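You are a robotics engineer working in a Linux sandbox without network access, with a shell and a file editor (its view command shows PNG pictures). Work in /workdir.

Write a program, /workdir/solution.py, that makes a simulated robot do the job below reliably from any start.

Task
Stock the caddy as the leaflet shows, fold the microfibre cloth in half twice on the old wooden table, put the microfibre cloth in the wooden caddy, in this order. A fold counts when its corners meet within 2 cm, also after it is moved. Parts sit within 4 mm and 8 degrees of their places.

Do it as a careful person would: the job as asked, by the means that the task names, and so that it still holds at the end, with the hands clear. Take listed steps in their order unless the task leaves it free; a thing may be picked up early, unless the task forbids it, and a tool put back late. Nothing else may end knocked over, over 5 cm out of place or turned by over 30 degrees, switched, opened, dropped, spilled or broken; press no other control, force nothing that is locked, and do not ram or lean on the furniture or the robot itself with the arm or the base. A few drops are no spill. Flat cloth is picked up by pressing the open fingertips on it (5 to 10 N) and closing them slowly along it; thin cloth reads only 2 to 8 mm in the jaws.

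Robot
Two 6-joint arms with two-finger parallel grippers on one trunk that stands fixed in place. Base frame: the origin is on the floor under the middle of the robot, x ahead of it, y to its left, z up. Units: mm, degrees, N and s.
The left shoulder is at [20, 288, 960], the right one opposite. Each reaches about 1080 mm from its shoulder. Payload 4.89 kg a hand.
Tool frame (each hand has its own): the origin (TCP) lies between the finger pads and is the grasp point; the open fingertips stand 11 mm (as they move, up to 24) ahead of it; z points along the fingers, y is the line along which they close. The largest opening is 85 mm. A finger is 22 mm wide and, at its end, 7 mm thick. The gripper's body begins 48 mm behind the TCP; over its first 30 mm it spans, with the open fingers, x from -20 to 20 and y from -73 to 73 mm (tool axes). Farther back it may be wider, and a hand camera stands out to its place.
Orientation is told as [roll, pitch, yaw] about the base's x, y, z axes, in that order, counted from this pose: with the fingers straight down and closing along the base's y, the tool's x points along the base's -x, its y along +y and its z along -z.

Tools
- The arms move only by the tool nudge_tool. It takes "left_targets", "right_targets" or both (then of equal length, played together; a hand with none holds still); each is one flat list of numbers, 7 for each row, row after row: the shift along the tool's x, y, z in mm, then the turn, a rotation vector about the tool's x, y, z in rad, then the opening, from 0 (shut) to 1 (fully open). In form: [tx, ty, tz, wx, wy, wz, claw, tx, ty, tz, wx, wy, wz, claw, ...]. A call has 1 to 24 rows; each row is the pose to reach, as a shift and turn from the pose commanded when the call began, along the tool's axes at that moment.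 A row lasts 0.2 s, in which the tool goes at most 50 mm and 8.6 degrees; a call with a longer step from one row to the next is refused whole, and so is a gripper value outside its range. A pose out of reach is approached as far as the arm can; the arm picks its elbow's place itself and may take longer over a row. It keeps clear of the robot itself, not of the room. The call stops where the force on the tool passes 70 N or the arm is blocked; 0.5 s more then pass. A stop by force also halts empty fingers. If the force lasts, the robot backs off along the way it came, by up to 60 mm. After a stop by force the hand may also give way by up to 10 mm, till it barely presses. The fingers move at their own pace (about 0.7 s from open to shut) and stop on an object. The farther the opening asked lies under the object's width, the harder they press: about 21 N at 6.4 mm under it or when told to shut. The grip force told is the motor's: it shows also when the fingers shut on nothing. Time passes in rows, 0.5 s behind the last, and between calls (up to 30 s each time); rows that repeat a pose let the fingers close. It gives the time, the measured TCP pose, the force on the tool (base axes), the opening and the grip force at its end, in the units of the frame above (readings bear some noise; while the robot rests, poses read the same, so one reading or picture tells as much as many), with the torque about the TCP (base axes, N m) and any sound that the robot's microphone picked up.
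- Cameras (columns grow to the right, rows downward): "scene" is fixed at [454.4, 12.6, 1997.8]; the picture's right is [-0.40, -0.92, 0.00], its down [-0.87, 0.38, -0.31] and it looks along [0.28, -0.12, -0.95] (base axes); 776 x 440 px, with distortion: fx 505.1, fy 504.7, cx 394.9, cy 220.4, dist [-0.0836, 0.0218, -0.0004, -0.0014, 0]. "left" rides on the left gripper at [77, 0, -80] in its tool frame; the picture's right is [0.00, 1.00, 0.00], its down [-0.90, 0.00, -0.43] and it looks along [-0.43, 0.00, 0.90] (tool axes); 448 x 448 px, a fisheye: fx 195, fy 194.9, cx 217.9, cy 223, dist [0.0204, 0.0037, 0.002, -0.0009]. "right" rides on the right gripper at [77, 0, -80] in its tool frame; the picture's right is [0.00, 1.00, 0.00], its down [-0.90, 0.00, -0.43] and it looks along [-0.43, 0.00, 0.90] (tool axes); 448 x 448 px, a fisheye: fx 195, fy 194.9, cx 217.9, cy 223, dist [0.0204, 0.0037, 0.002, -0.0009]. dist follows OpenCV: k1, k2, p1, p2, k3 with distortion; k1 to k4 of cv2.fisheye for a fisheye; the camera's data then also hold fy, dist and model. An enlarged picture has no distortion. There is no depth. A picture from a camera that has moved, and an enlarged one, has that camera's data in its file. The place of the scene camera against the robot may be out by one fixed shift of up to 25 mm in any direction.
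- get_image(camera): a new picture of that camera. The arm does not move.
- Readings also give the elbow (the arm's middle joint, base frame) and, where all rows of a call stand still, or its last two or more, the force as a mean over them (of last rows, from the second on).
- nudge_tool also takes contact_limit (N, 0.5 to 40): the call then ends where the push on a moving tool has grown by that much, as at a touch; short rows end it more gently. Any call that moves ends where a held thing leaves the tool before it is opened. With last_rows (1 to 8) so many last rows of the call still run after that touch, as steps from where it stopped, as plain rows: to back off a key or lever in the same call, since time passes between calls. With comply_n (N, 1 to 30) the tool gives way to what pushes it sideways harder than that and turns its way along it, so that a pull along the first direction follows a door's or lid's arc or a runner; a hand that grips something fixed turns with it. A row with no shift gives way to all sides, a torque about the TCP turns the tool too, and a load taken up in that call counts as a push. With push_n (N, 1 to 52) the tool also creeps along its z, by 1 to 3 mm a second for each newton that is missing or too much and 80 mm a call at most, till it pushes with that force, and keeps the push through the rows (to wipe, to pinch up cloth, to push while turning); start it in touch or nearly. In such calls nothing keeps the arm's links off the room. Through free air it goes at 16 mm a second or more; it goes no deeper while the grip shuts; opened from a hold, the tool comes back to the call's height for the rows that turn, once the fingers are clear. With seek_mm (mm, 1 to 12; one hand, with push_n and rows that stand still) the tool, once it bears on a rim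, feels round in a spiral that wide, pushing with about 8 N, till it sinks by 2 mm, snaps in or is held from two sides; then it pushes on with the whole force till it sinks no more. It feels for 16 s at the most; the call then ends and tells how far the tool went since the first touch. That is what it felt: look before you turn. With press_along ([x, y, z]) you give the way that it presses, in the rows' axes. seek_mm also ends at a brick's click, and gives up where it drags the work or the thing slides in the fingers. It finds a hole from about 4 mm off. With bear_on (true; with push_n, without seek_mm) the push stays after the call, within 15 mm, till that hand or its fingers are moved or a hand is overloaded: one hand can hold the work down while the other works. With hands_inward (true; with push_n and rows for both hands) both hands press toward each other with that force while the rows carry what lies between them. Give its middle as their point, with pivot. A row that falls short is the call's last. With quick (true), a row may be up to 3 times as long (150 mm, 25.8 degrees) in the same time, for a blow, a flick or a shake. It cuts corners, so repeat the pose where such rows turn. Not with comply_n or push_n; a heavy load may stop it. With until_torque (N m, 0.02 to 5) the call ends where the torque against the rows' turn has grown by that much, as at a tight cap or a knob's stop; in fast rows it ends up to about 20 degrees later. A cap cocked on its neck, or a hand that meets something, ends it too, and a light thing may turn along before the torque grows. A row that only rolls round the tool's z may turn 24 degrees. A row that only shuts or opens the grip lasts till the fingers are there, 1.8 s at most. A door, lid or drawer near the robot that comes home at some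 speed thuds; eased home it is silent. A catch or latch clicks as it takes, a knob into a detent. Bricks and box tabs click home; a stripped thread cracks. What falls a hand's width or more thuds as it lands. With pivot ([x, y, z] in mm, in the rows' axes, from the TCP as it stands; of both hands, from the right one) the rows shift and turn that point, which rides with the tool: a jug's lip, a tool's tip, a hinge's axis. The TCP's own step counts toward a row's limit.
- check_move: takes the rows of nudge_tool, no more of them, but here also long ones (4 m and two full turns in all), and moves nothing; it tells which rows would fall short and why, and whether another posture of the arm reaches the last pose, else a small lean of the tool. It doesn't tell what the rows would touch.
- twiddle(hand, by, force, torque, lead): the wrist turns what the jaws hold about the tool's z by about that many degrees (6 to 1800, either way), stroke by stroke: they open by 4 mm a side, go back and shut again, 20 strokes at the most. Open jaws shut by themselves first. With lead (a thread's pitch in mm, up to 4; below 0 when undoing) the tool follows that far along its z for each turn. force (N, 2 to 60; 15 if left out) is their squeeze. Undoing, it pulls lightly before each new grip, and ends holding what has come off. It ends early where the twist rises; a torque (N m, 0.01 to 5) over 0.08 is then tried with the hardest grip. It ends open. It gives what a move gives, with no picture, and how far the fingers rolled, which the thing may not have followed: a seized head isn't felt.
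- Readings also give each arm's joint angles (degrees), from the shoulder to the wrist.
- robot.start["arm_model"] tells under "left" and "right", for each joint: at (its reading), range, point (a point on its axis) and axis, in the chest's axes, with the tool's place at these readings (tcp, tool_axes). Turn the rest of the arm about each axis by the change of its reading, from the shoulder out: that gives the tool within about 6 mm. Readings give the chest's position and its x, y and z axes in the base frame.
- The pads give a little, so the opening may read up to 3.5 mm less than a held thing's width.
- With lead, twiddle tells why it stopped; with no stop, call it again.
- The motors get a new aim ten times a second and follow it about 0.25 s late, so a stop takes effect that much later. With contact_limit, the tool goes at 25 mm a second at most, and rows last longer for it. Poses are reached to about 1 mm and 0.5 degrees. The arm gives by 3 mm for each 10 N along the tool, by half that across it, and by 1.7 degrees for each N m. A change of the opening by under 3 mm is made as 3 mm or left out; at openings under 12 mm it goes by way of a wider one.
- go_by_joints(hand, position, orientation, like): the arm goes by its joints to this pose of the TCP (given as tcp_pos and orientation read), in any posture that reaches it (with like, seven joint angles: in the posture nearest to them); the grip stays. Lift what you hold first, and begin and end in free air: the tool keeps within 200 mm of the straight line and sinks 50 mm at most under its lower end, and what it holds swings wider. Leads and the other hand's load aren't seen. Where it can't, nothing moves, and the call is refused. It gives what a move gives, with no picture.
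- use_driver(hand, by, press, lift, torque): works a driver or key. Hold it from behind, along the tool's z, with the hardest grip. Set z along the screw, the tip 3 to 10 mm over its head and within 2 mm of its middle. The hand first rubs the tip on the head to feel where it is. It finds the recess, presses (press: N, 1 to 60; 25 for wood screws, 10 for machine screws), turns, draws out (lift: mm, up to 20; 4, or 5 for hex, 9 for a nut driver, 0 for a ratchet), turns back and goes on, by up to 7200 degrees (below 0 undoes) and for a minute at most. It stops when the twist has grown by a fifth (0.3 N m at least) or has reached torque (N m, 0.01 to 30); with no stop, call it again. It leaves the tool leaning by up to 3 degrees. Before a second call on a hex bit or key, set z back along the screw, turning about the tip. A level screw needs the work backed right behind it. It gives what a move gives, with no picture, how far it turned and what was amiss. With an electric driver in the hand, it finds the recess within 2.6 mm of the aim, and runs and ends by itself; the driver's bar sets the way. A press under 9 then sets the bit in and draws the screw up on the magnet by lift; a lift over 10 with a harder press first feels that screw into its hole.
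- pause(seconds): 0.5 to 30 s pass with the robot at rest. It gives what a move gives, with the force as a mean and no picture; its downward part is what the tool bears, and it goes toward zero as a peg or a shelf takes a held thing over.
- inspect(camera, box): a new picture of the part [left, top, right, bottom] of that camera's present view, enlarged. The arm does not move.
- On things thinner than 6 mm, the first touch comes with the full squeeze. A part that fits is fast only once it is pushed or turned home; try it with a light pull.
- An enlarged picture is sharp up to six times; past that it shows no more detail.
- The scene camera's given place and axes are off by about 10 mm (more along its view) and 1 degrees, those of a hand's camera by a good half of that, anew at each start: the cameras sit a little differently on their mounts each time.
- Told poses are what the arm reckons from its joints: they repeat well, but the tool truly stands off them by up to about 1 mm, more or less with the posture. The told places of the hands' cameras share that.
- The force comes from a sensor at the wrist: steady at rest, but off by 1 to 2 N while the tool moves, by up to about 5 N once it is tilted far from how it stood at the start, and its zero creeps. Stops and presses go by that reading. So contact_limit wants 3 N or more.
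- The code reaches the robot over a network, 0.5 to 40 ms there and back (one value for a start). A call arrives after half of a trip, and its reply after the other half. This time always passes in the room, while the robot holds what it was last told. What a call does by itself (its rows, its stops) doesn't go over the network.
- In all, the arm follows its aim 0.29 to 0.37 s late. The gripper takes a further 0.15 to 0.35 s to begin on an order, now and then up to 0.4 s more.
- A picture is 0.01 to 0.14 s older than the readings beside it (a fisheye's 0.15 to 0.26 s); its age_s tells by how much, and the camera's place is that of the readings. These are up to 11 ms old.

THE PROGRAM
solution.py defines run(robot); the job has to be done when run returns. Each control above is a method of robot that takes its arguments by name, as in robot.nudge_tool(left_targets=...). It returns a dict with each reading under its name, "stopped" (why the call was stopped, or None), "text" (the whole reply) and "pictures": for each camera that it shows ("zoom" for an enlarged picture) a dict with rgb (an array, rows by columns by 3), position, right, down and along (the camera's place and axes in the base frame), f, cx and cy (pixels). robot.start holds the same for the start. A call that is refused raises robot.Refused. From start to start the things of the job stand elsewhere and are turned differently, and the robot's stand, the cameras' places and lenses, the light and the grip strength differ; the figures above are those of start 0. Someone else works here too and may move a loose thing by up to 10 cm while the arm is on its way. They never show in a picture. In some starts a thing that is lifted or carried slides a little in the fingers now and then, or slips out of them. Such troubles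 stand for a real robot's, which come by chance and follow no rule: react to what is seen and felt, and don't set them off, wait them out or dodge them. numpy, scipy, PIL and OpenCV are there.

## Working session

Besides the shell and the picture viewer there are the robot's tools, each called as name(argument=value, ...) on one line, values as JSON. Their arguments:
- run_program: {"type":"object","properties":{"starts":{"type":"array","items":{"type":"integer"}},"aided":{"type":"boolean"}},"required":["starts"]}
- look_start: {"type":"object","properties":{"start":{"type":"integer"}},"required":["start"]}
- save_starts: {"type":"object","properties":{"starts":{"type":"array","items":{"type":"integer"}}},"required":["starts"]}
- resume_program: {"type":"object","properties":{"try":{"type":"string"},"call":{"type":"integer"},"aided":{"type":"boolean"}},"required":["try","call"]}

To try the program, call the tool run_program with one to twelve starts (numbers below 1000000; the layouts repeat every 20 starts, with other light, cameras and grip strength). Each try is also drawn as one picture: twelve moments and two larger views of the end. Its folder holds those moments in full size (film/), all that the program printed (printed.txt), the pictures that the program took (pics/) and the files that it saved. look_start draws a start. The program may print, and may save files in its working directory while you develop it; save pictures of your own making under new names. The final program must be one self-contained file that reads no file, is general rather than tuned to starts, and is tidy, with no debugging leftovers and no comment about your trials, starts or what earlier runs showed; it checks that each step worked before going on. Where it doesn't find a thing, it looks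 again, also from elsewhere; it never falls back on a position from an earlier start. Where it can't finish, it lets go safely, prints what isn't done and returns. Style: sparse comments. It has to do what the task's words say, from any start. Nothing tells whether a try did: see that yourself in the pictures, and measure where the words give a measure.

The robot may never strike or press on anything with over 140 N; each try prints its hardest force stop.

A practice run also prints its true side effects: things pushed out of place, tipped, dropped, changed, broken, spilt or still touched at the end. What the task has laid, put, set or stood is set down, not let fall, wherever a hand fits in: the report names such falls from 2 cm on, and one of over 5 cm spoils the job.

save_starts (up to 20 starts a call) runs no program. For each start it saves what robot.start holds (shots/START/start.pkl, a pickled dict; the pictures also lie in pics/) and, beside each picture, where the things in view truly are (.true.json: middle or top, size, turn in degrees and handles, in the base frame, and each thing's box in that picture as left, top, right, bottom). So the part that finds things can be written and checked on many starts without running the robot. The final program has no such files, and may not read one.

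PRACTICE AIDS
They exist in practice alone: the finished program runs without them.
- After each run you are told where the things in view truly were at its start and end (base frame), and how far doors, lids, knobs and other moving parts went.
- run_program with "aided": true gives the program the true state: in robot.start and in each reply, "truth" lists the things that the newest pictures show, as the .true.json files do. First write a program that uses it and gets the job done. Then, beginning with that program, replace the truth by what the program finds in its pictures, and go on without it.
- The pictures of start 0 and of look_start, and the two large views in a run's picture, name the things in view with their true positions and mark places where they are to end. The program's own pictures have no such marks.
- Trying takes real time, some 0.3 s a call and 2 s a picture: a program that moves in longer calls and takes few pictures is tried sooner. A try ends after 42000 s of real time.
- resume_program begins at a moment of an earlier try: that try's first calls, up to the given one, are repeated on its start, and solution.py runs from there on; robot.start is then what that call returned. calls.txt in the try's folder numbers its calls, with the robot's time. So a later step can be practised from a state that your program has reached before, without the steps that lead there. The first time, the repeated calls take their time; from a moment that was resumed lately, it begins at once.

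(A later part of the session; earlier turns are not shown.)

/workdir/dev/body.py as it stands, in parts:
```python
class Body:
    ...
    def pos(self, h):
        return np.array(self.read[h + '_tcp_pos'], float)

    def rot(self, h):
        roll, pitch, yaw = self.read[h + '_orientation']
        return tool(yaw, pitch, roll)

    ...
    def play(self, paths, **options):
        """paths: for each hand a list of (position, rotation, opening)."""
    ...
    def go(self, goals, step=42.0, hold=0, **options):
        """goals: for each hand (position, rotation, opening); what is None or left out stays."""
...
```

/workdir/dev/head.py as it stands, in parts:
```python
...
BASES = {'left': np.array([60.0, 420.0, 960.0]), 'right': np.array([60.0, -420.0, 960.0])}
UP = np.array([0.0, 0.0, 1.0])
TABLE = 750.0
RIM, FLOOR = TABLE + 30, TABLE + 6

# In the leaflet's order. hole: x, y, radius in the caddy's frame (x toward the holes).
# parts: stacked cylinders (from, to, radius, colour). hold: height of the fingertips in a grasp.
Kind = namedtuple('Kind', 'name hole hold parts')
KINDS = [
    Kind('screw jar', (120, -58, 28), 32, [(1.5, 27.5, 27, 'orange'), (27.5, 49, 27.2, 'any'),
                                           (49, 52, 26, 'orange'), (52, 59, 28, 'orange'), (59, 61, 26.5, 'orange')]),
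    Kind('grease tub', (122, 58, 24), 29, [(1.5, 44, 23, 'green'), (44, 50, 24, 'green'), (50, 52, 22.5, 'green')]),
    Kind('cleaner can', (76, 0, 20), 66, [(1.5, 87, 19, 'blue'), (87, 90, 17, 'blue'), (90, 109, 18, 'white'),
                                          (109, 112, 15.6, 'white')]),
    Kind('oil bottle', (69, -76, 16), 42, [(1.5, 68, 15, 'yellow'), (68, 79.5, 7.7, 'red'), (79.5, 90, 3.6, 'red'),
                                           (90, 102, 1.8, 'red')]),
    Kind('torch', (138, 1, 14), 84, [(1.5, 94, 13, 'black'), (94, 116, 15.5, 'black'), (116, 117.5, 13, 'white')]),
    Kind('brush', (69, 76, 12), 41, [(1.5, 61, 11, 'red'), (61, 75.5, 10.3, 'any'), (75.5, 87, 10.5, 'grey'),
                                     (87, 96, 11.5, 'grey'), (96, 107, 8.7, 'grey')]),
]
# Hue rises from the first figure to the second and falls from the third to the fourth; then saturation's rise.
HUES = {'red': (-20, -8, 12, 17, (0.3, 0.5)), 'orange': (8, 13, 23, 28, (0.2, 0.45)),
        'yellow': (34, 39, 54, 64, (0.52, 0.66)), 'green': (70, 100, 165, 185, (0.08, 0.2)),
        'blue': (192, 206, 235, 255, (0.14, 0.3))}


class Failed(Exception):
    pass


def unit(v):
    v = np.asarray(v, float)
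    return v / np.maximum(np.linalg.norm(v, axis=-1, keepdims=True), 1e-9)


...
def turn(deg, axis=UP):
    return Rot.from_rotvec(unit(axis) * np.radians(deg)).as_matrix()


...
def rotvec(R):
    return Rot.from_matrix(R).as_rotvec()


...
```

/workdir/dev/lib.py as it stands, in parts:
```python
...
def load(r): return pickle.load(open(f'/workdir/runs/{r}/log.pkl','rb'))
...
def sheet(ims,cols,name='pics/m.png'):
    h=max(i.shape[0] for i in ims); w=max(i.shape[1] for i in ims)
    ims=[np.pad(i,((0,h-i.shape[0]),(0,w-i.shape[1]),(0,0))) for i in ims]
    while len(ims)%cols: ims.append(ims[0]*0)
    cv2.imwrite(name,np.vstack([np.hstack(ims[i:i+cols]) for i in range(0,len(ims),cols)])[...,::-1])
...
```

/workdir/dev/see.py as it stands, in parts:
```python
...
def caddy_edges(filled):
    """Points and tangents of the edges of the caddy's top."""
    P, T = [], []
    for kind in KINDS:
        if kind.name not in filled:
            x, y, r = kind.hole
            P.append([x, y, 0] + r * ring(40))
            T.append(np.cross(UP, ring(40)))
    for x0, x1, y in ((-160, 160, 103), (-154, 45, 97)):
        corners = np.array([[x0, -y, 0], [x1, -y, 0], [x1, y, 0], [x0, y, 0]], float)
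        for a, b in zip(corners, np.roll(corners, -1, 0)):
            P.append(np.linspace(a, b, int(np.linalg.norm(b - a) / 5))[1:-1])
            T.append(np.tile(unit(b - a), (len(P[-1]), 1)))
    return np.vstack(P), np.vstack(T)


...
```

```bash
cd /workdir && cat dev/scene.py dev/spy.py dev/e10.py dev/lib.py dev/logm.py
```

```text
class Caddy:
    def __init__(self, pose):
        self.pose = np.array(pose, float)
        self.top, self.frame = caddy_frame(self.pose)

    def point(self, x, y, z):
        return at(self.top + self.frame @ [x, y, 0], z)

    def seated(self, kind):
        return Thing(kind, self.point(*kind.hole[:2], FLOOR))

    def ground(self, P):
        """The height of the wood under the points, with the holes taken as closed."""
        x, y = np.moveaxis((P - self.top) @ self.frame, -1, 0)[:2]
        within = (x > -154) & (x < 45) & (np.abs(y) < 97)
        return np.where(within, FLOOR, np.where((np.abs(x) < 160) & (np.abs(y) < 103), RIM, TABLE))

    def blocks(self, eye, P, grow=0.0):
        hit = np.zeros(P.shape[:-1], bool)
        for z in (RIM - 1, RIM - 9, RIM - 17):
            t = (eye[2] - z) / np.maximum(eye[2] - P[..., 2:], 1)
            hit |= (P[..., 2] < z - grow) & (self.ground(eye + t * (P - eye)) > z)
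        return hit

    def cloud(self):
        P = caddy_edges(())[0]
        P = np.vstack([P, P - 13 * UP, grid(np.arange(50, 160, 9), np.arange(-99, 100, 9), [0]).reshape(-1, 3)])
        return at(self.top, RIM) + P @ self.frame.T


def page(across, up):
    """Points of the leaflet's front page, from the middle of its footprint."""
    across, up = np.broadcast_arrays(np.asarray(across, float), np.asarray(up, float))
    return np.stack([96 * up - 88, 210 * across, 265 * up], -1).reshape(-1, 3)


def find_leaflet(views, near):
    """The middle and the turn of the leaflet that stands behind the caddy, and a rating."""
    t = np.linspace(0, 1, 9)
    inner = np.vstack([page(1.9 * t - 0.95, 0.03), page(-0.965, 0.8 * t), page(0.965, 0.8 * t)])
    outer = np.vstack([page(1.9 * t - 0.95, 0.0) - [14, 0, 0], page(-1.07, 0.8 * t), page(1.07, 0.8 * t)])
    feet = near + grid(np.arange(220, 560, 8), np.arange(-160, 480, 8), [0]).reshape(-1, 3)
    best = -1.0, None, None
    for yaw in range(-27, 28, 3):
        total, count = np.zeros((2, len(feet)))
        for view in views:
            A, B = (feet[:, None] + P @ turn(yaw).T for P in (inner, outer))
            seen = view.sees(A[:, 1::3]).repeat(3, 1)
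            a, b = (view.flat(view.tint('pale'), P) for P in (A, B))
            total += (seen * view.shows('white', A) * np.tanh((a - b) / 0.08)).sum(1)
            count += seen.sum(1)
        rating = total / (count + 15)
        if rating.max() > best[0]:
            best = rating.max(), feet[rating.argmax()], yaw
    return best[1], best[2], best[0]


def leaflet_cloud(foot, yaw):
    front = page(*np.meshgrid(np.linspace(-1.02, 1.02, 36), np.linspace(0, 1, 24))) - [5, 0, 0]
    return foot + np.vstack([front, front[np.abs(front[:, 1]) > 205] * [-1, 1, 1]]) @ turn(yaw).T


def find_edge(views, caddy):
    """The x of the table's near edge, and a rating."""
    xs = np.arange(caddy.top[0] - 420, caddy.top[0] - 140)
    G = grid(xs, caddy.top[1] + np.arange(-160, 480, 8), [TABLE])[:, :, 0]
    total, count = np.zeros((2, len(xs)))
    for view in views:
        seen = view.sees(G, [caddy])
        near, far = (sum(view.flat(view.tone[..., 0], G + [s * d, 0, 0]) for d in (2, 5, 9)) / 3 for s in (-1, 1))
        total += (seen * np.tanh((far - near) / 2)).sum(1)
        count += seen.sum(1)
    rating = gaussian_filter1d(total / (count + 20), 2)
    return float(xs[rating.argmax()]), rating.max()


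def find_cloth(view, near, height, things=()):
    """The cloth's outline on a level plane, and the share of it that is in plain view."""
    steps = np.arange(-420, 421, 1.0)
    G = grid(near[0] + steps, near[1] + steps, [height])[:, :, 0]
    blue = view.flat(view.tone[..., 2] - view.tone[..., 0], G)
    seen = cv2.resize(view.sees(G[::4, ::4], things).astype('u1'), blue.shape, interpolation=cv2.INTER_NEAREST)
    sure = (view.flat(view.tint('blue'), G) > 0.7) & (seen > 0)
    if sure.sum() < 3000:
        return None, 0.0
    mask = (blue > 0.3 * np.median(blue[sure]) - 0.3) & (view.flat(cv2.dilate(view.tint('blue'), np.ones((5, 5))), G) > 0.8)
    mask = cv2.morphologyEx(mask.astype('u1') * seen, cv2.MORPH_OPEN, np.ones((5, 5), 'u1'))
    contour = max(cv2.findContours(mask, cv2.RETR_EXTERNAL, cv2.CHAIN_APPROX_NONE)[0], key=cv2.contourArea)
    j, i = contour[:, 0].T
    return G[i, j], cv2.erode(seen, np.ones((9, 9), 'u1'), borderValue=0)[i, j].mean()


class Patch:
    """A four-cornered piece of cloth. corners: near left, near right, far right, far left."""

    def __init__(self, outline):
        points = outline[:, :2].astype('f4')
        yaw = (cv2.minAreaRect(points)[2] + 45) % 90 - 45
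        ways = np.array([[-1, 1, 0], [-1, -1, 0], [1, -1, 0], [1, 1, 0]]) @ turn(yaw).T
        reach = outline @ ways.T
        self.corners = nl, nr, fr, fl = np.array([outline[r > r.max() - 2.5].mean(0) for r in reach.T])
        self.outline, self.middle = outline, self.corners.mean(0)
        self.yaw = heading(fr + fl - nr - nl)
        self.frame = turn(self.yaw)
        self.sides = np.linalg.norm(self.corners - np.roll(self.corners, -1, 0), axis=1)
        self.size = np.array([self.sides[1::2].mean(), self.sides[::2].mean()])
        self.area = cv2.contourArea(points)

# ---- development only ----
import pickle, time
np.set_printoptions(precision=1, suppress=True, linewidth=200)
LOG=[]; TT={}; TAG=['']
class Spy:
    def __init__(s, robot):
        s.r=robot; s.start=robot.start; s.Refused=robot.Refused; s.last=dict(robot.start); s.note(robot.start)
    def note(s, r):
        for t in r.get('truth') or []: TT[t['name'],'top' in t]=t
        if 'clock' in r and 'right_tcp_pos' in r: s.last=r
        if r.get('stopped') and 'as much as was asked' not in r['stopped']: print('   STOP', r.get('clock'), r['stopped'][:110])
        for k in r:
            if 'heard' in k or 'reach' in k: print('   ', r.get('clock'), k, r[k])
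    def __getattr__(s, name):
        def call(**kw):
            r=getattr(s.r,name)(**kw); s.note(r)
            if name in('get_image','inspect'):
                L=s.last; o=L['right_orientation']
                LOG.append(dict(tag=TAG[0],t=L['clock'],pic=next(iter(r['pictures'].values())),p=np.array(L['right_tcp_pos']),R=tool(o[2],o[1],o[0]),w=L['right_gripper_width'],truth=r.get('truth')))
            return r
        return call
def dump(**kw): TT.update(kw); pickle.dump((LOG,TT),open('log.pkl','wb'))
def run(robot):
    robot=Spy(robot); b=Body(robot); TAG[0]='survey'
    b.go({'left':((420,520,1080),tool(),1)})
    views=[b.look_from((690,-250,1170),tool())]
    pose,q=find_caddy(views[0],(700,-200),300,loose=True); print(pose,q)
    TAG[0]='calib'
    for dx,dy,z,yaw,pitch in ((60,-170,1050,0,0),(40,-80,1070,80,0),(-10,-40,1040,140,-15),(40,60,1040,-80,0),(-90,100,1110,10,-25)):
        views.append(b.look_from((pose[0]+dx,pose[1]+dy,z),tool(yaw,pitch)))
    fits=[find_caddy(v,pose,30,height=pose[3],loose=True) for v in views]
    b.fix,pose,ag=calibrate(views,[f[0] for f in fits]); print(b.fix/MOUNT,pose,ag,[round(f[1],2) for f in fits],TT['wooden caddy',False])
    for n in ['orange screw jar','green grease tub','blue cleaner can','yellow oil bottle','small black torch','red round brush']:
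        t=TT[n,False]; P=at(t['centre'],750); d=P-[60,-420,750]; pit=-max(0,(np.linalg.norm(d)-840)/5)
        R=tool(heading(d)+np.random.uniform(-50,50)*(pit==0),pit); TAG[0]='hover '+n
        b.go({'right':(at(P,915),R,.7)},hold=2); b.look()
    TAG[0]='cloth'; c=TT['microfibre cloth',False]['centre']
    b.go({'right':((700,-200,1080),tool(),1)})
    b.look_from((c[0]-60,c[1]-60,1100),tool(30))
    dump(fix=b.fix,pose=pose)
import sys,pickle,os,time
for f in os.environ.get('PARTS','head geo see').split():
    exec(open(f'/workdir/dev/{f}.py').read())
np.set_printoptions(precision=2, suppress=True, linewidth=200)
def load(r): return pickle.load(open(f'/workdir/runs/{r}/log.pkl','rb'))
def V(e,fix=np.zeros(6)): return View(e['pic'],fix,(e['p'],e['R'],e['w']))
def sheet(ims,cols,name='pics/m.png'):
    h=max(i.shape[0] for i in ims); w=max(i.shape[1] for i in ims)
    ims=[np.pad(i,((0,h-i.shape[0]),(0,w-i.shape[1]),(0,0))) for i in ims]
    while len(ims)%cols: ims.append(ims[0]*0)
    cv2.imwrite(name,np.vstack([np.hstack(ims[i:i+cols]) for i in range(0,len(ims),cols)])[...,::-1])
def dots(im,uv,col=(0,255,255),k=1):
    for u in uv*k+(k-1)/2:
        if 0<=u[0]<im.shape[1]-.5 and 0<=u[1]<im.shape[0]-.5: im[int(round(u[1])),int(round(u[0]))]=col
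    return im
kind=lambda n:([k for k in KINDS if k.name.split()[-1] in n]+[None])[0]
def logs(): 
    F=pickle.load(open('/workdir/dev/fix.pkl','rb'))
    for s in range(4):
        L,T=load(f'014_start{s}'); yield s,[e for e in L if e['pic'].get('model')=='fisheye'],T,F[s]
    for s in (4,5,6,7,8,9,14,19):
        L,T=load(f'016_start{s}'); yield s,L,T,T['fix']
def truths(T): return {kind(n).name:Thing(kind(n),at(t['centre'],t['foot_top_z'][0])) for k,t in T.items() if isinstance(k,tuple) for n in [k[0]] if kind(n) and 'oil can' not in n and 'green oil' not in n and t['size'][2]<125 and 'vice' not in n}
import pickle,sys,numpy as np,cv2
run=sys.argv[1]; cols=int(sys.argv[2]); w=int(sys.argv[3]); pat=sys.argv[4] if len(sys.argv)>4 else ''
ims=[]
for r in run.split(','):
    L,T=pickle.load(open(f'runs/{r}/log.pkl','rb'))
    for i,e in enumerate(L):
        if pat and not any(e['tag'].startswith(p) for p in pat.split(',')): continue
        im=cv2.resize(e['pic']['rgb'],(w,w),interpolation=cv2.INTER_AREA)[...,::-1].copy()
        cv2.putText(im,f"{i} {e['tag'][:14]} f{e['pic']['f']:.0f}",(3,14),0,.45,(0,255,255),1); ims.append(im)
while len(ims)%cols: ims.append(ims[0]*0)
cv2.imwrite('pics/m.png',np.vstack([np.hstack(ims[i:i+cols]) for i in range(0,len(ims),cols)]))
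```

```bash
cd /workdir && cat dev/e9.py dev/cl.py dev/base.py dev/e7.py; ls shots/0; cat shots/0/pics/*scene.true.json | head -c 2500
```

```text
TABLE=750.
LOG=[]
IT=[('orange screw jar',28,61,31,(120,-58)),('green grease tub',24,52,29,(122,58)),('blue cleaner can',19,112,68,(76,0)),
    ('yellow oil bottle',15,102,42,(69,-76)),('small black torch',15.5,118,80,(138,1)),('red round brush',11.5,107,41,(69,76))]
def shot(b,tag,pts=None,hand='right',margin=6):
    if pts is None:
        r=b.robot.get_image(camera=hand); pic=r['pictures'][hand]
    else:
        v=View(LAST); uv=v.project(np.array(pts,float))
        lo=uv.min(0)-margin; hi=uv.max(0)+margin
        c=(lo+hi)/2; s=max((hi-lo).max()/2,38)
        box=np.clip([c[0]-s,c[1]-s,c[0]+s,c[1]+s],0,447)
        r=b.robot.inspect(camera=hand,box=[float(x) for x in box]); pic=r['pictures']['zoom']
    if pts is None: globals()['LAST']=pic
    LOG.append(dict(tag=tag,pic=pic,p=b.pos('right'),R=b.rot('right'),w=b.width('right'),truth=r['truth']))
    TT.update({(t['name'],'top' in t):t for t in r['truth']})
def cyl(c,r,h):
    a=np.linspace(0,6.283,24,endpoint=False)
    return np.array([[c[0]+r*np.cos(t),c[1]+r*np.sin(t),c[2]+z] for z in np.linspace(h,20,int(h/12)) for t in a])
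def swing(b,p,R,claw=None,**kw):
    p0,R0=b.pos('right'),b.rot('right')
    if abs(posture('right',p0,R0)[1]-posture('right',p,R)[1])>150:
        d=(posture('right',p0,R0)[1]+posture('right',p,R)[1])/2-posture('right',p0,R0)[1]
        b.go({'right':((p0+p)/2,turn(UP,-d)@R0,claw)})
    return b.go({'right':(p,R,claw)},**kw)
def run(robot):
    global TT
    b=Body(robot); TT={(t['name'],'top' in t):t for t in robot.start['truth']}
    RL=turn(UP,-80)@tool(0,-65)
    b.go({'left':(np.array([520,150,980.])-RL@[77,0,-80],RL,1),'right':((760,-250,1090),tool(),1)}); shot(b,'survey')
    for name,r,h,tip,hole in IT:
        def obs(): return np.vstack([cyl(Z(TT[n,False]['centre'],TT[n,False]['foot_top_z'][0]),rr,hh) for n,rr,hh,_,_ in IT if n!=name])
        P=Z(TT[name,False]['centre'],750); O=obs(); w=min(85,2*r+20); best=(-99,)
        zt=tip+tips(2*r)
        for pit in(0,-12,-24,12,24):
            for yaw in range(-180,180,10):
                R=turn(UP,yaw)@tool(0,pit); p=P+[0,0,zt]
                if not(reachable('right',p,R) and reachable('right',Z(p,920),R)): continue
                s=min(clearance(p,R,w,O),15)-abs(pit)*.4-abs(yaw)*.01
                if s>best[0]: best=s,yaw,pit,R
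        s,yaw,pit,R=best; print(name,'pick',s,yaw,pit)
        b.go({'right':(Z(b.pos('right'),950),)})
        swing(b,Z(P,920),R,w/85,hold=1); shot(b,'hover '+name)
        P2=Z(TT[name,False]['centre'],750)
        if np.linalg.norm(P2-P)>2: print('MOVED',name,P,P2); P=P2; b.go({'right':(Z(P,920),)})
        b.go({'right':(Z(P,750+h+30),)}); 
        b.go({'right':(Z(P,750+zt),)},contact_limit=4)
        b.still({'right':[0]*4}); show(b,'right','grip'); shot(b,'grip '+name)
        off=b.rot('right').T@(P-b.pos('right')); ax=b.rot('right').T@UP; Rg=b.rot('right')
        b.go({'right':(Z(P,890+zt),)},step=30)
        swing(b,np.array([560,-60,930+zt]),turn(UP,-yaw)@R,hold=2); show(b,'right','show')
        shot(b,'side0 '+name,hand='left'); Q=np.array([560,-60,930.])
        shot(b,'side '+name,[Q+[sx*30,0,z] for sx in(-1,1) for z in(-5,h+5)],hand='left')
        cad=TT['wooden caddy',False]; cy=cad['yaw']+90
        H=Z(cad['centre'],756)+turn(UP,cy)@[*hole,0]; O=obs(); best=(-99,)
        for dy in range(-180,180,10):
            R=turn(UP,dy-yaw)@Rg; p=H-R@off
            if not(reachable('right',p,R) and reachable('right',p+[0,0,120],R)): continue
            s=min(clearance(p,R,2*r+8,O),15)-abs(dy)*.01
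            if s>best[0]: best=s,dy,R,p
        s,dy,R,p=best; print('place',s,dy)
        swing(b,p+[0,0,135],R); b.go({'right':(p+[0,0,31],)},step=30,hold=2); shot(b,'pre '+name)
        shot(b,'prezoom '+name,[H+[sx*(r+8),sy*(r+8),z] for sx in(-1,1) for sy in(-1,1) for z in(24,31+h*.6)])
        print(TT[name,False],H)
        b.go({'right':(p-[0,0,3],)},contact_limit=4); show(b,'right','ins'); print('depth left',b.pos('right')[2]-p[2])
        if b.pos('right')[2]-p[2]>8:
            r_=b.robot.nudge_tool(right_targets=[0,0,0,0,0,0,0]*2,push_n=8,seek_mm=5,press_along=[float(x) for x in R.T@-UP]); b.note(r_); print(r_['text'][:900]); print('depth left',b.pos('right')[2]-p[2])
        b.still({'right':[(2*r+10)/85]*4})
        b.go({'right':(Z(b.pos('right'),930),)},step=30); shot(b,'done '+name); print(TT[name,False])
    pickle.dump((LOG,TT),open('log.pkl','wb'))

def carry(b, grips, path, step=15):
    """grips: hand -> (offset, R) in the frame (x,y,z,yaw) that follows path."""
    pts=[]
    for a,c in zip(path[:-1],path[1:]):
        a=np.array(a,float); c=np.array(c,float)
        n=max(1,int(np.ceil(max(np.linalg.norm((c-a)[:3])/step,abs(c[3]-a[3])/4))))
        pts+=[a+(c-a)*t for t in np.arange(1,n+1)/n]
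    b.play({h:[(q[:3]+turn(UP,q[3])@o, turn(UP,q[3])@R, 0) for q in pts] for h,(o,R) in grips.items()})
def spots(grips,M,yaw): return {h:(M+turn(UP,yaw)@o, turn(UP,yaw)@R) for h,(o,R) in grips.items()}
def held(b,grips,M,yaw):
    z=np.mean([b.pos(h)[2] for h in grips]); return (M[0],M[1],z,yaw)
def truth(b):
    r=b.robot.get_image(camera='left'); return cloth(r)
def fold1(b,edge,y0,d1=5.5):
    nl,nr,fr,fl = sortc(thing(b.robot.start, 'microfibre cloth')['own_corners'])
    N=(nl+nr)/2; F=(fl+fr)/2; u=unit(Z(F-N,0)); v=np.cross(UP,u); yaw=np.degrees(np.arctan2(u[1],u[0]))
    M=Z((N+F)/2-v*d1,0); yaw+=0.5
    G={'left':(np.array([125.,0,0]),tool()),'right':(np.array([-125.,0,0]),tool())}
    S=spots(G,M,yaw)
    b.go({'left':(Z(S['left'][0],1000),S['left'][1],.5)})
    b.go({'right':(Z(S['right'][0],1000),S['right'][1],.5)})
    pinch(b,S)
    X=edge+180
    a=held(b,G,M,yaw)
    carry(b,G,[a,((M[0]+X)/2,(M[1]+y0)/2,930,yaw/2),(X,y0-35,932,0)])
    carry(b,G,[(X,y0-35,932,0),(X,y0+10,915,0),(X,y0+150,782,0),(X,y0+160,782,0)],step=18)
    b.still({h:[0.1,0.2,0.3,0.4,0.4,0.4] for h in HANDS})
    b.go({h:(b.pos(h)+[0,0,150],) for h in HANDS},step=30)
    return cloth(snap(b,(X,y0+80,760),130,'fold1'))
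def fold2(b,c,edge,d2=8):
    c=c[np.argsort(c[:,0])]
    N=c[:2].mean(0); F=c[2:].mean(0); u=unit(Z(F-N,0)); v=np.cross(UP,u); yaw=np.degrees(np.arctan2(u[1],u[0]))
    M=Z((N+F)/2+v*77-u*d2,0)
    G={'left':(np.array([0,60.,0]),tool(-90)),'right':(np.array([0,-60.,0]),tool(90))}
    b.go({'right':(Z(M-v*200-u*100,960),tool(yaw+90),.6)})
    b.go({'left':(Z(M+v*100,950),tool(yaw-90),.6),'right':(Z(M-v*100,950),tool(yaw+90),.6)})
    pinch(b,spots(G,M,yaw),op=0.6,z=783)
    X=edge; Y=M[1]
    carry(b,G,[held(b,G,M,yaw),(M[0]-20,Y,940,yaw),(X-55,Y,945,0)],step=20)
    carry(b,G,[(X-55,Y,945,0),(X-55,Y,850,0),(X,Y,805,0),(X+40,Y,797,0)],step=18)
    snap(b,(X+10,Y,760),100,'mid')
    carry(b,G,[(X+40,Y,797,0),(X+170,Y,792,0)])
    b.still({h:[0.1,0.2,0.3,0.4,0.4,0.4] for h in HANDS})
    b.go({h:(b.pos(h)+[0,0,60],) for h in HANDS},step=30)
    return cloth(snap(b,(X+100,Y,760),90,'fold2')), np.array([X+170,Y,0])
def stow(b,P,cad,op=0.6,back=4):
    yaw=0
    M=P-[back,0,0]
    G={'left':(np.array([0,60.,0]),tool(-90)),'right':(np.array([0,-60.,0]),tool(90))}
    pinch(b,spots(G,M,yaw),op=op,z=795)
    snap(b,Z(M-[50,0,0],780),80,'pinched')
    cad=[t for t in b.robot.get_image(camera='right')['truth'] if t['name']=='wooden caddy' and 'top' in t][0]
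    cy=cad['yaw']+90; K=Z(cad['top'],0); u=turn(UP,cy)[:,0]
    def at(s,z): return (*(K+u*s)[:2],z,cy)
    s0=EDGE-55-K[0]
    carry(b,G,[held(b,G,M,yaw),(M[0]-60,M[1],945,yaw)],step=20)
    snap(b,Z(M-[60,0,0],850),110,'up')
    carry(b,G,[(M[0]-60,M[1],945,yaw),(M[0]-80,M[1]-50,975,yaw),at(s0,975)],step=25)
    carry(b,G,[at(s0,975),at(s0,870),at(s0+50,830),at(-60,822)],step=18)
    snap(b,Z(K-u*100,780),110,'mid')
    carry(b,G,[at(-60,822),at(0,802),at(55,798)],step=12)
    snap(b,Z(K,780),100,'laid')
    b.still({h:[0.1,0.2,0.3,0.4,0.4,0.4] for h in HANDS})
    b.go({h:(b.pos(h)+[0,0,120],) for h in HANDS},step=20)
    return cloth(snap(b,Z(K,770),100,'stowed'))
def facts(robot):
    T=robot.start['truth']
    cad=[t for t in T if t['name']=='wooden caddy' and 'top' in t][0]
    edge=[t for t in T if t['name']=='old wooden table'][0]['top'][0]-370
    return cad,edge,max(100,cad['top'][1]+103+70)
import numpy as np
import cv2
from scipy.spatial.transform import Rotation as Rot

HANDS = ('left', 'right')
DOWN = np.diag([-1.0, 1.0, -1.0])
UP = np.array([0.0, 0.0, 1.0])


def unit(v):
    v = np.asarray(v, float)
    return v / np.linalg.norm(v)


def turn(axis, deg):
    return Rot.from_rotvec(unit(axis) * np.radians(deg)).as_matrix()


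def tool(yaw=0.0, pitch=0.0, roll=0.0):
    return Rot.from_euler('xyz', [roll, pitch, yaw], degrees=True).as_matrix() @ DOWN


def rotvec(R):
    return Rot.from_matrix(R).as_rotvec()


class Body:
    def __init__(self, robot):
        self.robot = robot
        self.read = {}
        self.note(robot.start)
        self.claw = {h: min(1.0, self.width(h) / 85) for h in HANDS}

    def note(self, reply):
        self.read.update(reply)
        return reply

    def pos(self, h):
        return np.array(self.read[h + '_tcp_pos'], float)

    def rot(self, h):
        r, p, y = self.read[h + '_orientation']
        return tool(y, p, r)

    def width(self, h):
        return self.read[h + '_gripper_width']

    def force(self, h):
        return np.array(self.read[h + '_contact_force'], float)

    def rows(self, h, poses, base=None):
        p0, R0 = base or (self.pos(h), self.rot(h))
        out = []
        for p, R, c in poses:
            out += [*(R0.T @ (p - p0)), *rotvec(R0.T @ R), float(np.clip(c, 0, 1))]
        return [float(v) for v in out]

    def play(self, paths, **kw):
        n = len(next(iter(paths.values())))
        base = {h: None for h in paths}
        for i in range(0, n, 24):
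            args = {h + '_targets': self.rows(h, ps[i:i + 24], base[h]) for h, ps in paths.items()}
            r = self.note(self.robot.nudge_tool(**args, **kw))
            for h, ps in paths.items():
                last = ps[i:i + 24][-1]
                base[h] = last[:2]
                self.claw[h] = last[2]
            if r['stopped']:
                return r['stopped']

    def go(self, goals, step=45.0, deg=8.0, n=1, hold=0, **kw):
        ends = {}
        for h, g in goals.items():
            p, R, c = (list(g) + [None, None])[:3]
            p0, R0, c0 = self.pos(h), self.rot(h), self.claw[h]
            p = p0 if p is None else np.asarray(p, float)
            w = rotvec(R0.T @ (R0 if R is None else R))
            ends[h] = p0, p - p0, R0, w, c0, (c0 if c is None else c) - c0
            n = max(n, int(np.ceil(max(np.linalg.norm(p - p0) / step, np.degrees(np.linalg.norm(w)) / deg))))
        ts = list(np.arange(1, n + 1) / n) + [1.0] * hold
        return self.play({h: [(p0 + t * d, R0 @ Rot.from_rotvec(t * w).as_matrix(), c0 + t * dc) for t in ts]
                          for h, (p0, d, R0, w, c0, dc) in ends.items()}, **kw)

    def still(self, claws, **kw):
        args = {}
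        for h, cs in claws.items():
            args[h + '_targets'] = [float(v) for c in cs for v in (0, 0, 0, 0, 0, 0, c)]
            self.claw[h] = cs[-1]
        return self.note(self.robot.nudge_tool(**args, **kw))['stopped']

def run(robot):
    global EDGE
    b = Body(robot); t0=time.time()
    cad,edge,y0=facts(robot); EDGE=edge
    k=int(cad['top'][0])
    a={694:(.6,4),593:(.6,4),641:(.5,0),600:(.5,0)}[k]; print(a)
    c=fold1(b,edge,y0)
    c,P=fold2(b,c,edge)
    c=stow(b,P,cad,*a)
pics
start.pkl
{"time_s": 0.0, "things": [{"name": "wooden caddy", "centre": [730.0, -178.0, 765.0], "size": [206.0, 320.0, 30.0], "yaw": -90.0, "tilt": 0, "foot_top_z": [750.0, 780.0], "box": [365, 172, 494, 320]}, {"name": "orange screw jar", "centre": [574.0, -337.0, 780.0], "size": [56.0, 56.0, 61.0], "yaw": 13.0, "tilt": 0, "foot_top_z": [750.0, 811.0], "box": [501, 259, 529, 286]}, {"name": "green grease tub", "centre": [591.0, -418.0, 776.0], "size": [48.0, 48.0, 52.0], "yaw": -176.0, "tilt": 0, "foot_top_z": [750.0, 802.0], "box": [528, 242, 552, 265]}, {"name": "blue cleaner can", "centre": [662.0, -322.0, 806.0], "size": [38.0, 38.0, 112.0], "yaw": -71.0, "tilt": 0, "foot_top_z": [750.0, 862.0], "box": [483, 227, 506, 254]}, {"name": "yellow oil bottle", "centre": [955.0, -360.0, 801.0], "size": [30.0, 30.0, 102.0], "yaw": -166.0, "tilt": 0, "foot_top_z": [750.0, 852.0], "box": [448, 127, 462, 150]}, {"name": "small black torch", "centre": [817.0, -436.0, 809.0], "size": [31.0, 31.0, 118.0], "yaw": 41.0, "tilt": 0, "foot_top_z": [750.0, 868.0], "box": [497, 154, 518, 182]}, {"name": "red round brush", "centre": [727.0, -393.0, 803.0], "size": [23.0, 23.0, 107.0], "yaw": -77.0, "tilt": 0, "foot_top_z": [750.0, 857.0], "box": [500, 196, 516, 218]}, {"name": "microfibre cloth",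 "centre": [700.0, 125.0, 753.0], "corners": [[874.0, 269.0, 753.0], [553.0, 310.0, 754.0], [519.0, -11.0, 753.0], [839.0, -53.0, 754.0]], "top_z": 756.0, "own_corners": [[553.0, 310.0, 754.0], [519.0, -11.0, 753.0], [839.0, -53.0, 754.0], [874.0, 269.0, 753.0]], "lies_open": 1.0, "box": [241, 226, 401, 374]}, {"name": "old wooden table", "top": [890.0, 150.0, 750.0], "size": [1170.0, 740.0], "yaw": -90.0, "box": [24, 39, 570, 453]}, {"name": "wooden caddy", "top": [676.0, -177.0, 756.0], "size": [194.0, 199.0], "yaw": -90.0}]}
```

View /workdir/start0/pics/000_scene.png

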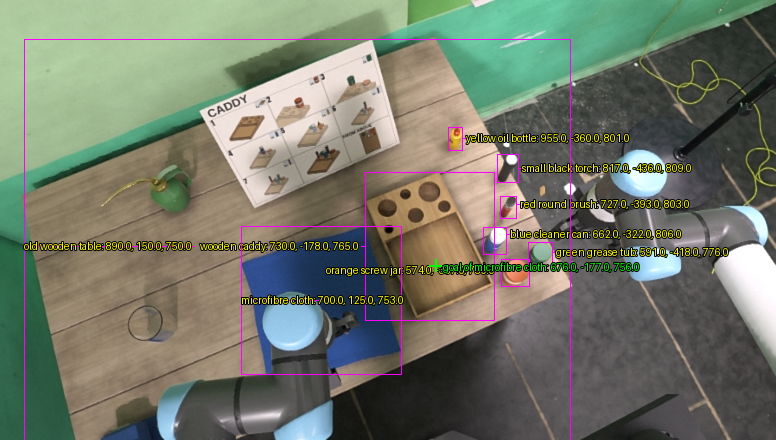

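```bash
cd /workdir && cat > dev/t_leaf.py <<'E'
import os; os.environ['PARTS']='head geo see items scene'
exec(open('dev/lib.py').read())
import json,glob
ims=[]
for s in range(20):
    st=pickle.load(open(f'shots/{s}/start.pkl','rb')); pic=st['pictures']['scene']; rgb=pic['rgb']
    hsv=cv2.cvtColor(rgb,cv2.COLOR_RGB2HSV); g=cv2.GaussianBlur(hsv,(0,0),1)
    m=((g[...,1]<45)&(g[...,2]>np.percentile(g[...,2],88))).astype('f4')
    d=cv2.boxFilter(m,-1,(130,90)); d[260:]=0
    i,j=np.unravel_index(d.argmax(),d.shape)
    ims.append(cv2.resize(cv2.getRectSubPix(rgb,(220,180),(float(j),float(i))),(352,288),interpolation=cv2.INTER_CUBIC))
sheet(ims,5)
E
python dev/t_leaf.py
```

```text
(no output)
```

View /workdir/pics/m.png

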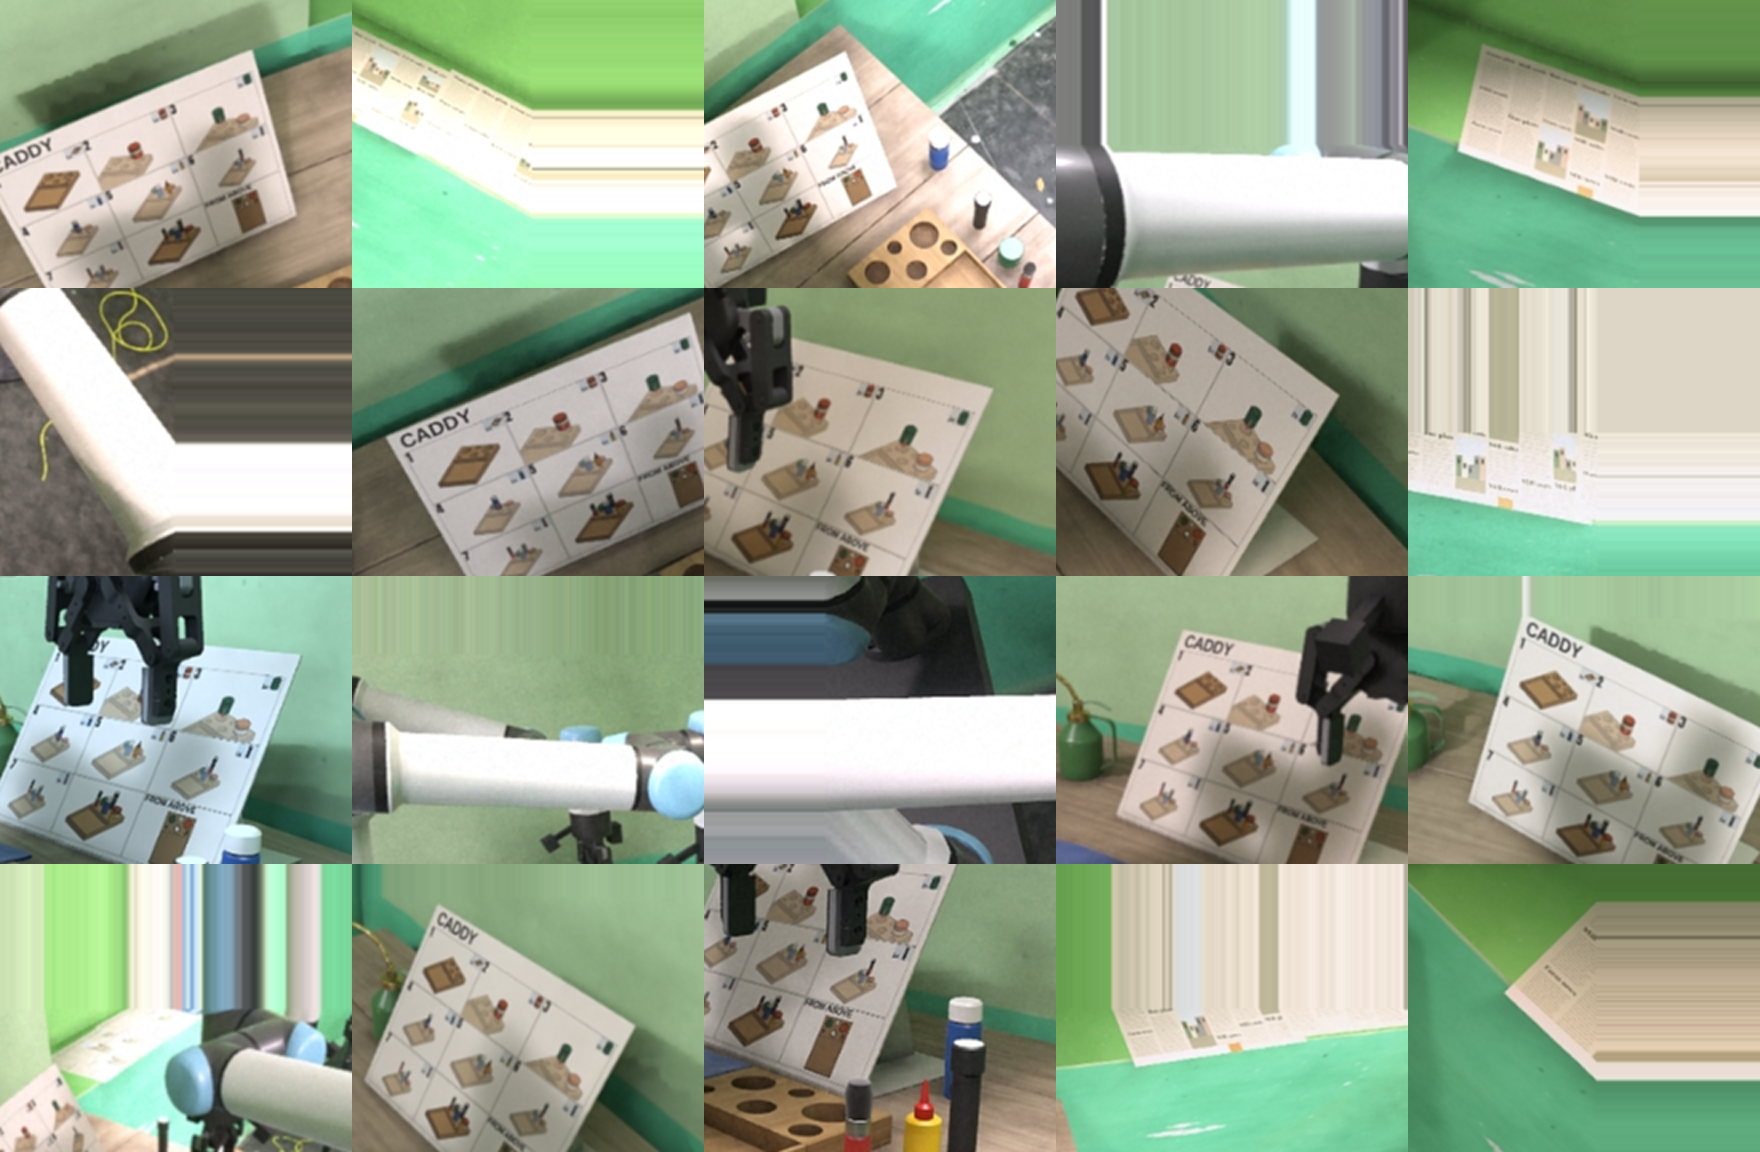

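```bash
cd /workdir && python - <<'E'
import re
def sub(f,a,b):
    s=open(f).read(); assert a in s,(f,a); open(f,'w').write(s.replace(a,b,1))
# head
f='dev/head.py'
sub(f,"RIM, FLOOR = TABLE + 30, TABLE + 6\n","RIM, FLOOR = TABLE + 30, TABLE + 6\nABOVE_ALL = TABLE + 140\n")
sub(f,"hold: height of the fingertips in a grasp.","hold: height and width where it is gripped.")
for a,b in (("(120, -58, 28), 32,","(120, -58, 28), (42, 56),"),("(122, 58, 24), 29,","(122, 58, 24), (39, 48),"),("(76, 0, 20), 66,","(76, 0, 20), (76, 38),"),("(69, -76, 16), 42,","(69, -76, 16), (52, 30),"),("(138, 1, 14), 84,","(138, 1, 14), (99, 31),"),("(69, 76, 12), 41,","(69, 76, 12), (51, 22),")): sub(f,a,b)
s=open(f).read()
i=s.index("KINDS = ["); j=s.index("# Hue rises")
s=s[:i]+'''KINDS = [
    Kind('screw jar', (120, -58, 28), (42, 56),
         ((1.5, 27.5, 27, 'orange'), (27.5, 49, 27.2, 'any'), (49, 52, 26, 'orange'), (52, 59, 28, 'orange'),
          (59, 61, 26.5, 'orange'))),
    Kind('grease tub', (122, 58, 24), (39, 48),
         ((1.5, 44, 23, 'green'), (44, 50, 24, 'green'), (50, 52, 22.5, 'green'))),
    Kind('cleaner can', (76, 0, 20), (76, 38),
         ((1.5, 87, 19, 'blue'), (87, 90, 17, 'blue'), (90, 109, 18, 'white'), (109, 112, 15.6, 'white'))),
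    Kind('oil bottle', (69, -76, 16), (52, 30),
         ((1.5, 68, 15, 'yellow'), (68, 79.5, 7.7, 'red'), (79.5, 90, 3.6, 'red'), (90, 102, 1.8, 'red'))),
    Kind('torch', (138, 1, 14), (99, 31),
         ((1.5, 94, 13, 'black'), (94, 116, 15.5, 'black'), (116, 117.5, 13, 'white'))),
    Kind('brush', (69, 76, 12), (51, 22),
         ((1.5, 61, 11, 'red'), (61, 75.5, 10.3, 'any'), (75.5, 87, 10.5, 'grey'), (87, 96, 11.5, 'grey'),
          (96, 107, 8.7, 'grey'))),
]
'''+s[j:]
s=s.replace('''class Failed(Exception):
    pass
''','''class Failed(Exception):
    """The job can't go on."""


class Retry(Exception):
    """This attempt at a step came to nothing."""
''')
open(f,'w').write(s)
E
cat > dev/geo.py <<'E'


def tips(width):
    """How far the fingertips stand ahead of the TCP."""
    return float(np.interp(width, [0, 21, 42, 64, 85], [24, 24, 22.1, 17.7, 10.7]))


def hand_boxes(width):
    """Fingers, links, body, wrist and camera as boxes in the tool's frame."""
    w, t = width / 2, tips(width)
    return np.array([[[-12, w, t - 38], [12, w + 8, t]],
                     [[-12, -w - 8, t - 38], [12, -w, t]],
                     [[-20, w + 1, -48], [20, w + 29, t - 36]],
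                     [[-20, -w - 29, -48], [20, -w - 1, t - 36]],
                     [[-20, -73, -78], [20, 73, -48]],
                     [[-38, -65, -110], [38, 65, -78]],
                     [[-54, -45, -290], [45, 45, -78]],
                     [[38, -26, -120], [102, 26, -58]]], float)


def underhang(R, width):
    """How far the hand reaches below the TCP."""
    boxes = hand_boxes(width)
    return -np.minimum(boxes[:, 0] * R[2], boxes[:, 1] * R[2]).sum(1).min()


def wrist(hand, p, R):
    """The two joints behind the hand, the link that leads on from them and the normal of the arm's plane."""
    side = 1 if hand == 'left' else -1
    w = p - 242 * R[:, 2] - BASES[hand]
    a = np.arctan2(w[1], w[0]) + side * np.arcsin(134 / max(np.hypot(w[0], w[1]), 134))
    across = np.array([-np.sin(a), np.cos(a), 0])
    link = unit(np.cross(R[:, 2], across))
    return BASES[hand] + w - 100 * link + np.outer([0, 134 * side], across), link, across


def posture(hand, p, R):
    """The arm's spare reach, its wrist roll and its wrist bend (degrees) at a pose of the TCP."""
    joints, link, across = wrist(hand, p, R)
    arm = joints[1] - BASES[hand]
    spare = min(817 - np.linalg.norm(arm), arm @ np.cross(across, UP) - 130)
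    return spare, np.degrees(np.arctan2(link @ R[:, 1], -link @ R[:, 0])), np.degrees(np.arccos(R[:, 2] @ across))


def reachable(hand, p, R, spare=6):
    left, roll, bend = posture(hand, p, R)
    return left > spare and abs(roll) < 168 and 25 < bend < 155


def clearance(p, R, width, points):
    """Least distance, up to 40, of the right hand and wrist from the points and from just under the table's top."""
    joints = wrist('right', p, R)[0]
    least = min(40.0, p[2] - underhang(R, width) - TABLE + 8, joints[:, 2].min() - 62 - TABLE,
                cdist(joints, points).min() - 62)
    q = (points - p) @ R
    q = q[(np.abs(q[:, 0] - 24) < 120) & (np.abs(q[:, 1]) < 115) & (q[:, 2] < 65)]
    boxes = hand_boxes(width)
    d = np.abs(q[:, None] - boxes.mean(1)) - (boxes[:, 1] - boxes[:, 0]) / 2
    return (np.linalg.norm(np.maximum(d, 0), axis=2) + np.minimum(d.max(2), 0)).min(initial=least)


def way(hand, p0, R0, p1, R1):
    """A straight move that turns about the upright the way the wrist allows: pose(t), length, angle."""
    q = Rot.from_matrix(R1 @ R0.T).as_quat()
    twist = (np.degrees(2 * np.arctan2(q[2], q[3])) + 180) % 360 - 180
    wanted = posture(hand, p0, R0)[1] - posture(hand, p1, R1)[1]
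    twist += 360 * np.round((wanted - twist) / 360)
    lean = rotvec(R0.T @ turn(-twist) @ R1)
    shift = np.asarray(p1, float) - p0

    def pose(t):
        return p0 + t * shift, turn(t * twist) @ R0 @ Rot.from_rotvec(t * lean).as_matrix()

    return pose, np.linalg.norm(shift), abs(twist) + np.degrees(np.linalg.norm(lean))
E
python - <<'E'
def sub(f,a,b):
    s=open(f).read(); assert a in s,(f,a); open(f,'w').write(s.replace(a,b,1))
sub('/workdir/dev/head.py',"from scipy.spatial.transform","from scipy.spatial.distance import cdist\nfrom scipy.spatial.transform")
f='/workdir/dev/body.py'
s=open(f).read(); i=s.index("    def go(self"); j=s.index("    def still")
s=s[:i]+'''    def go(self, *stops, step=42.0, hold=0, **options):
        """Each stop gives (position, rotation, opening) for the hands that move; what is None or left out stays."""
        paths = {h: [(self.pos(h), self.rot(h), self.claw[h])] for h in stops[0]}
        for stop in stops:
            ways, count = {}, 1
            for h, path in paths.items():
                p, R, claw = (old if new is None else new for old, new in zip(path[-1], (*stop[h], None, None)))
                pose, length, angle = way(h, *path[-1][:2], p, R)
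                ways[h] = pose, claw
                count = max(count, int(np.ceil(max(length / step, angle / 7.8))))
            for h, (pose, claw) in ways.items():
                paths[h] += [(*pose(t), claw) for t in np.arange(1, count + 1) / count]
        return self.play({h: path[1:] + path[-1:] * hold for h, path in paths.items()}, **options)

'''+s[j:]
open(f,'w').write(s)
E
sed -i 's/if kind.name not in filled:/if kind not in filled:/' dev/see.py; grep -n "filled" dev/see.py | head -3
```

```text
139:def caddy_edges(filled):
143:        if kind not in filled:
155:def caddy_guesses(view, near, span, filled, things, height):
```

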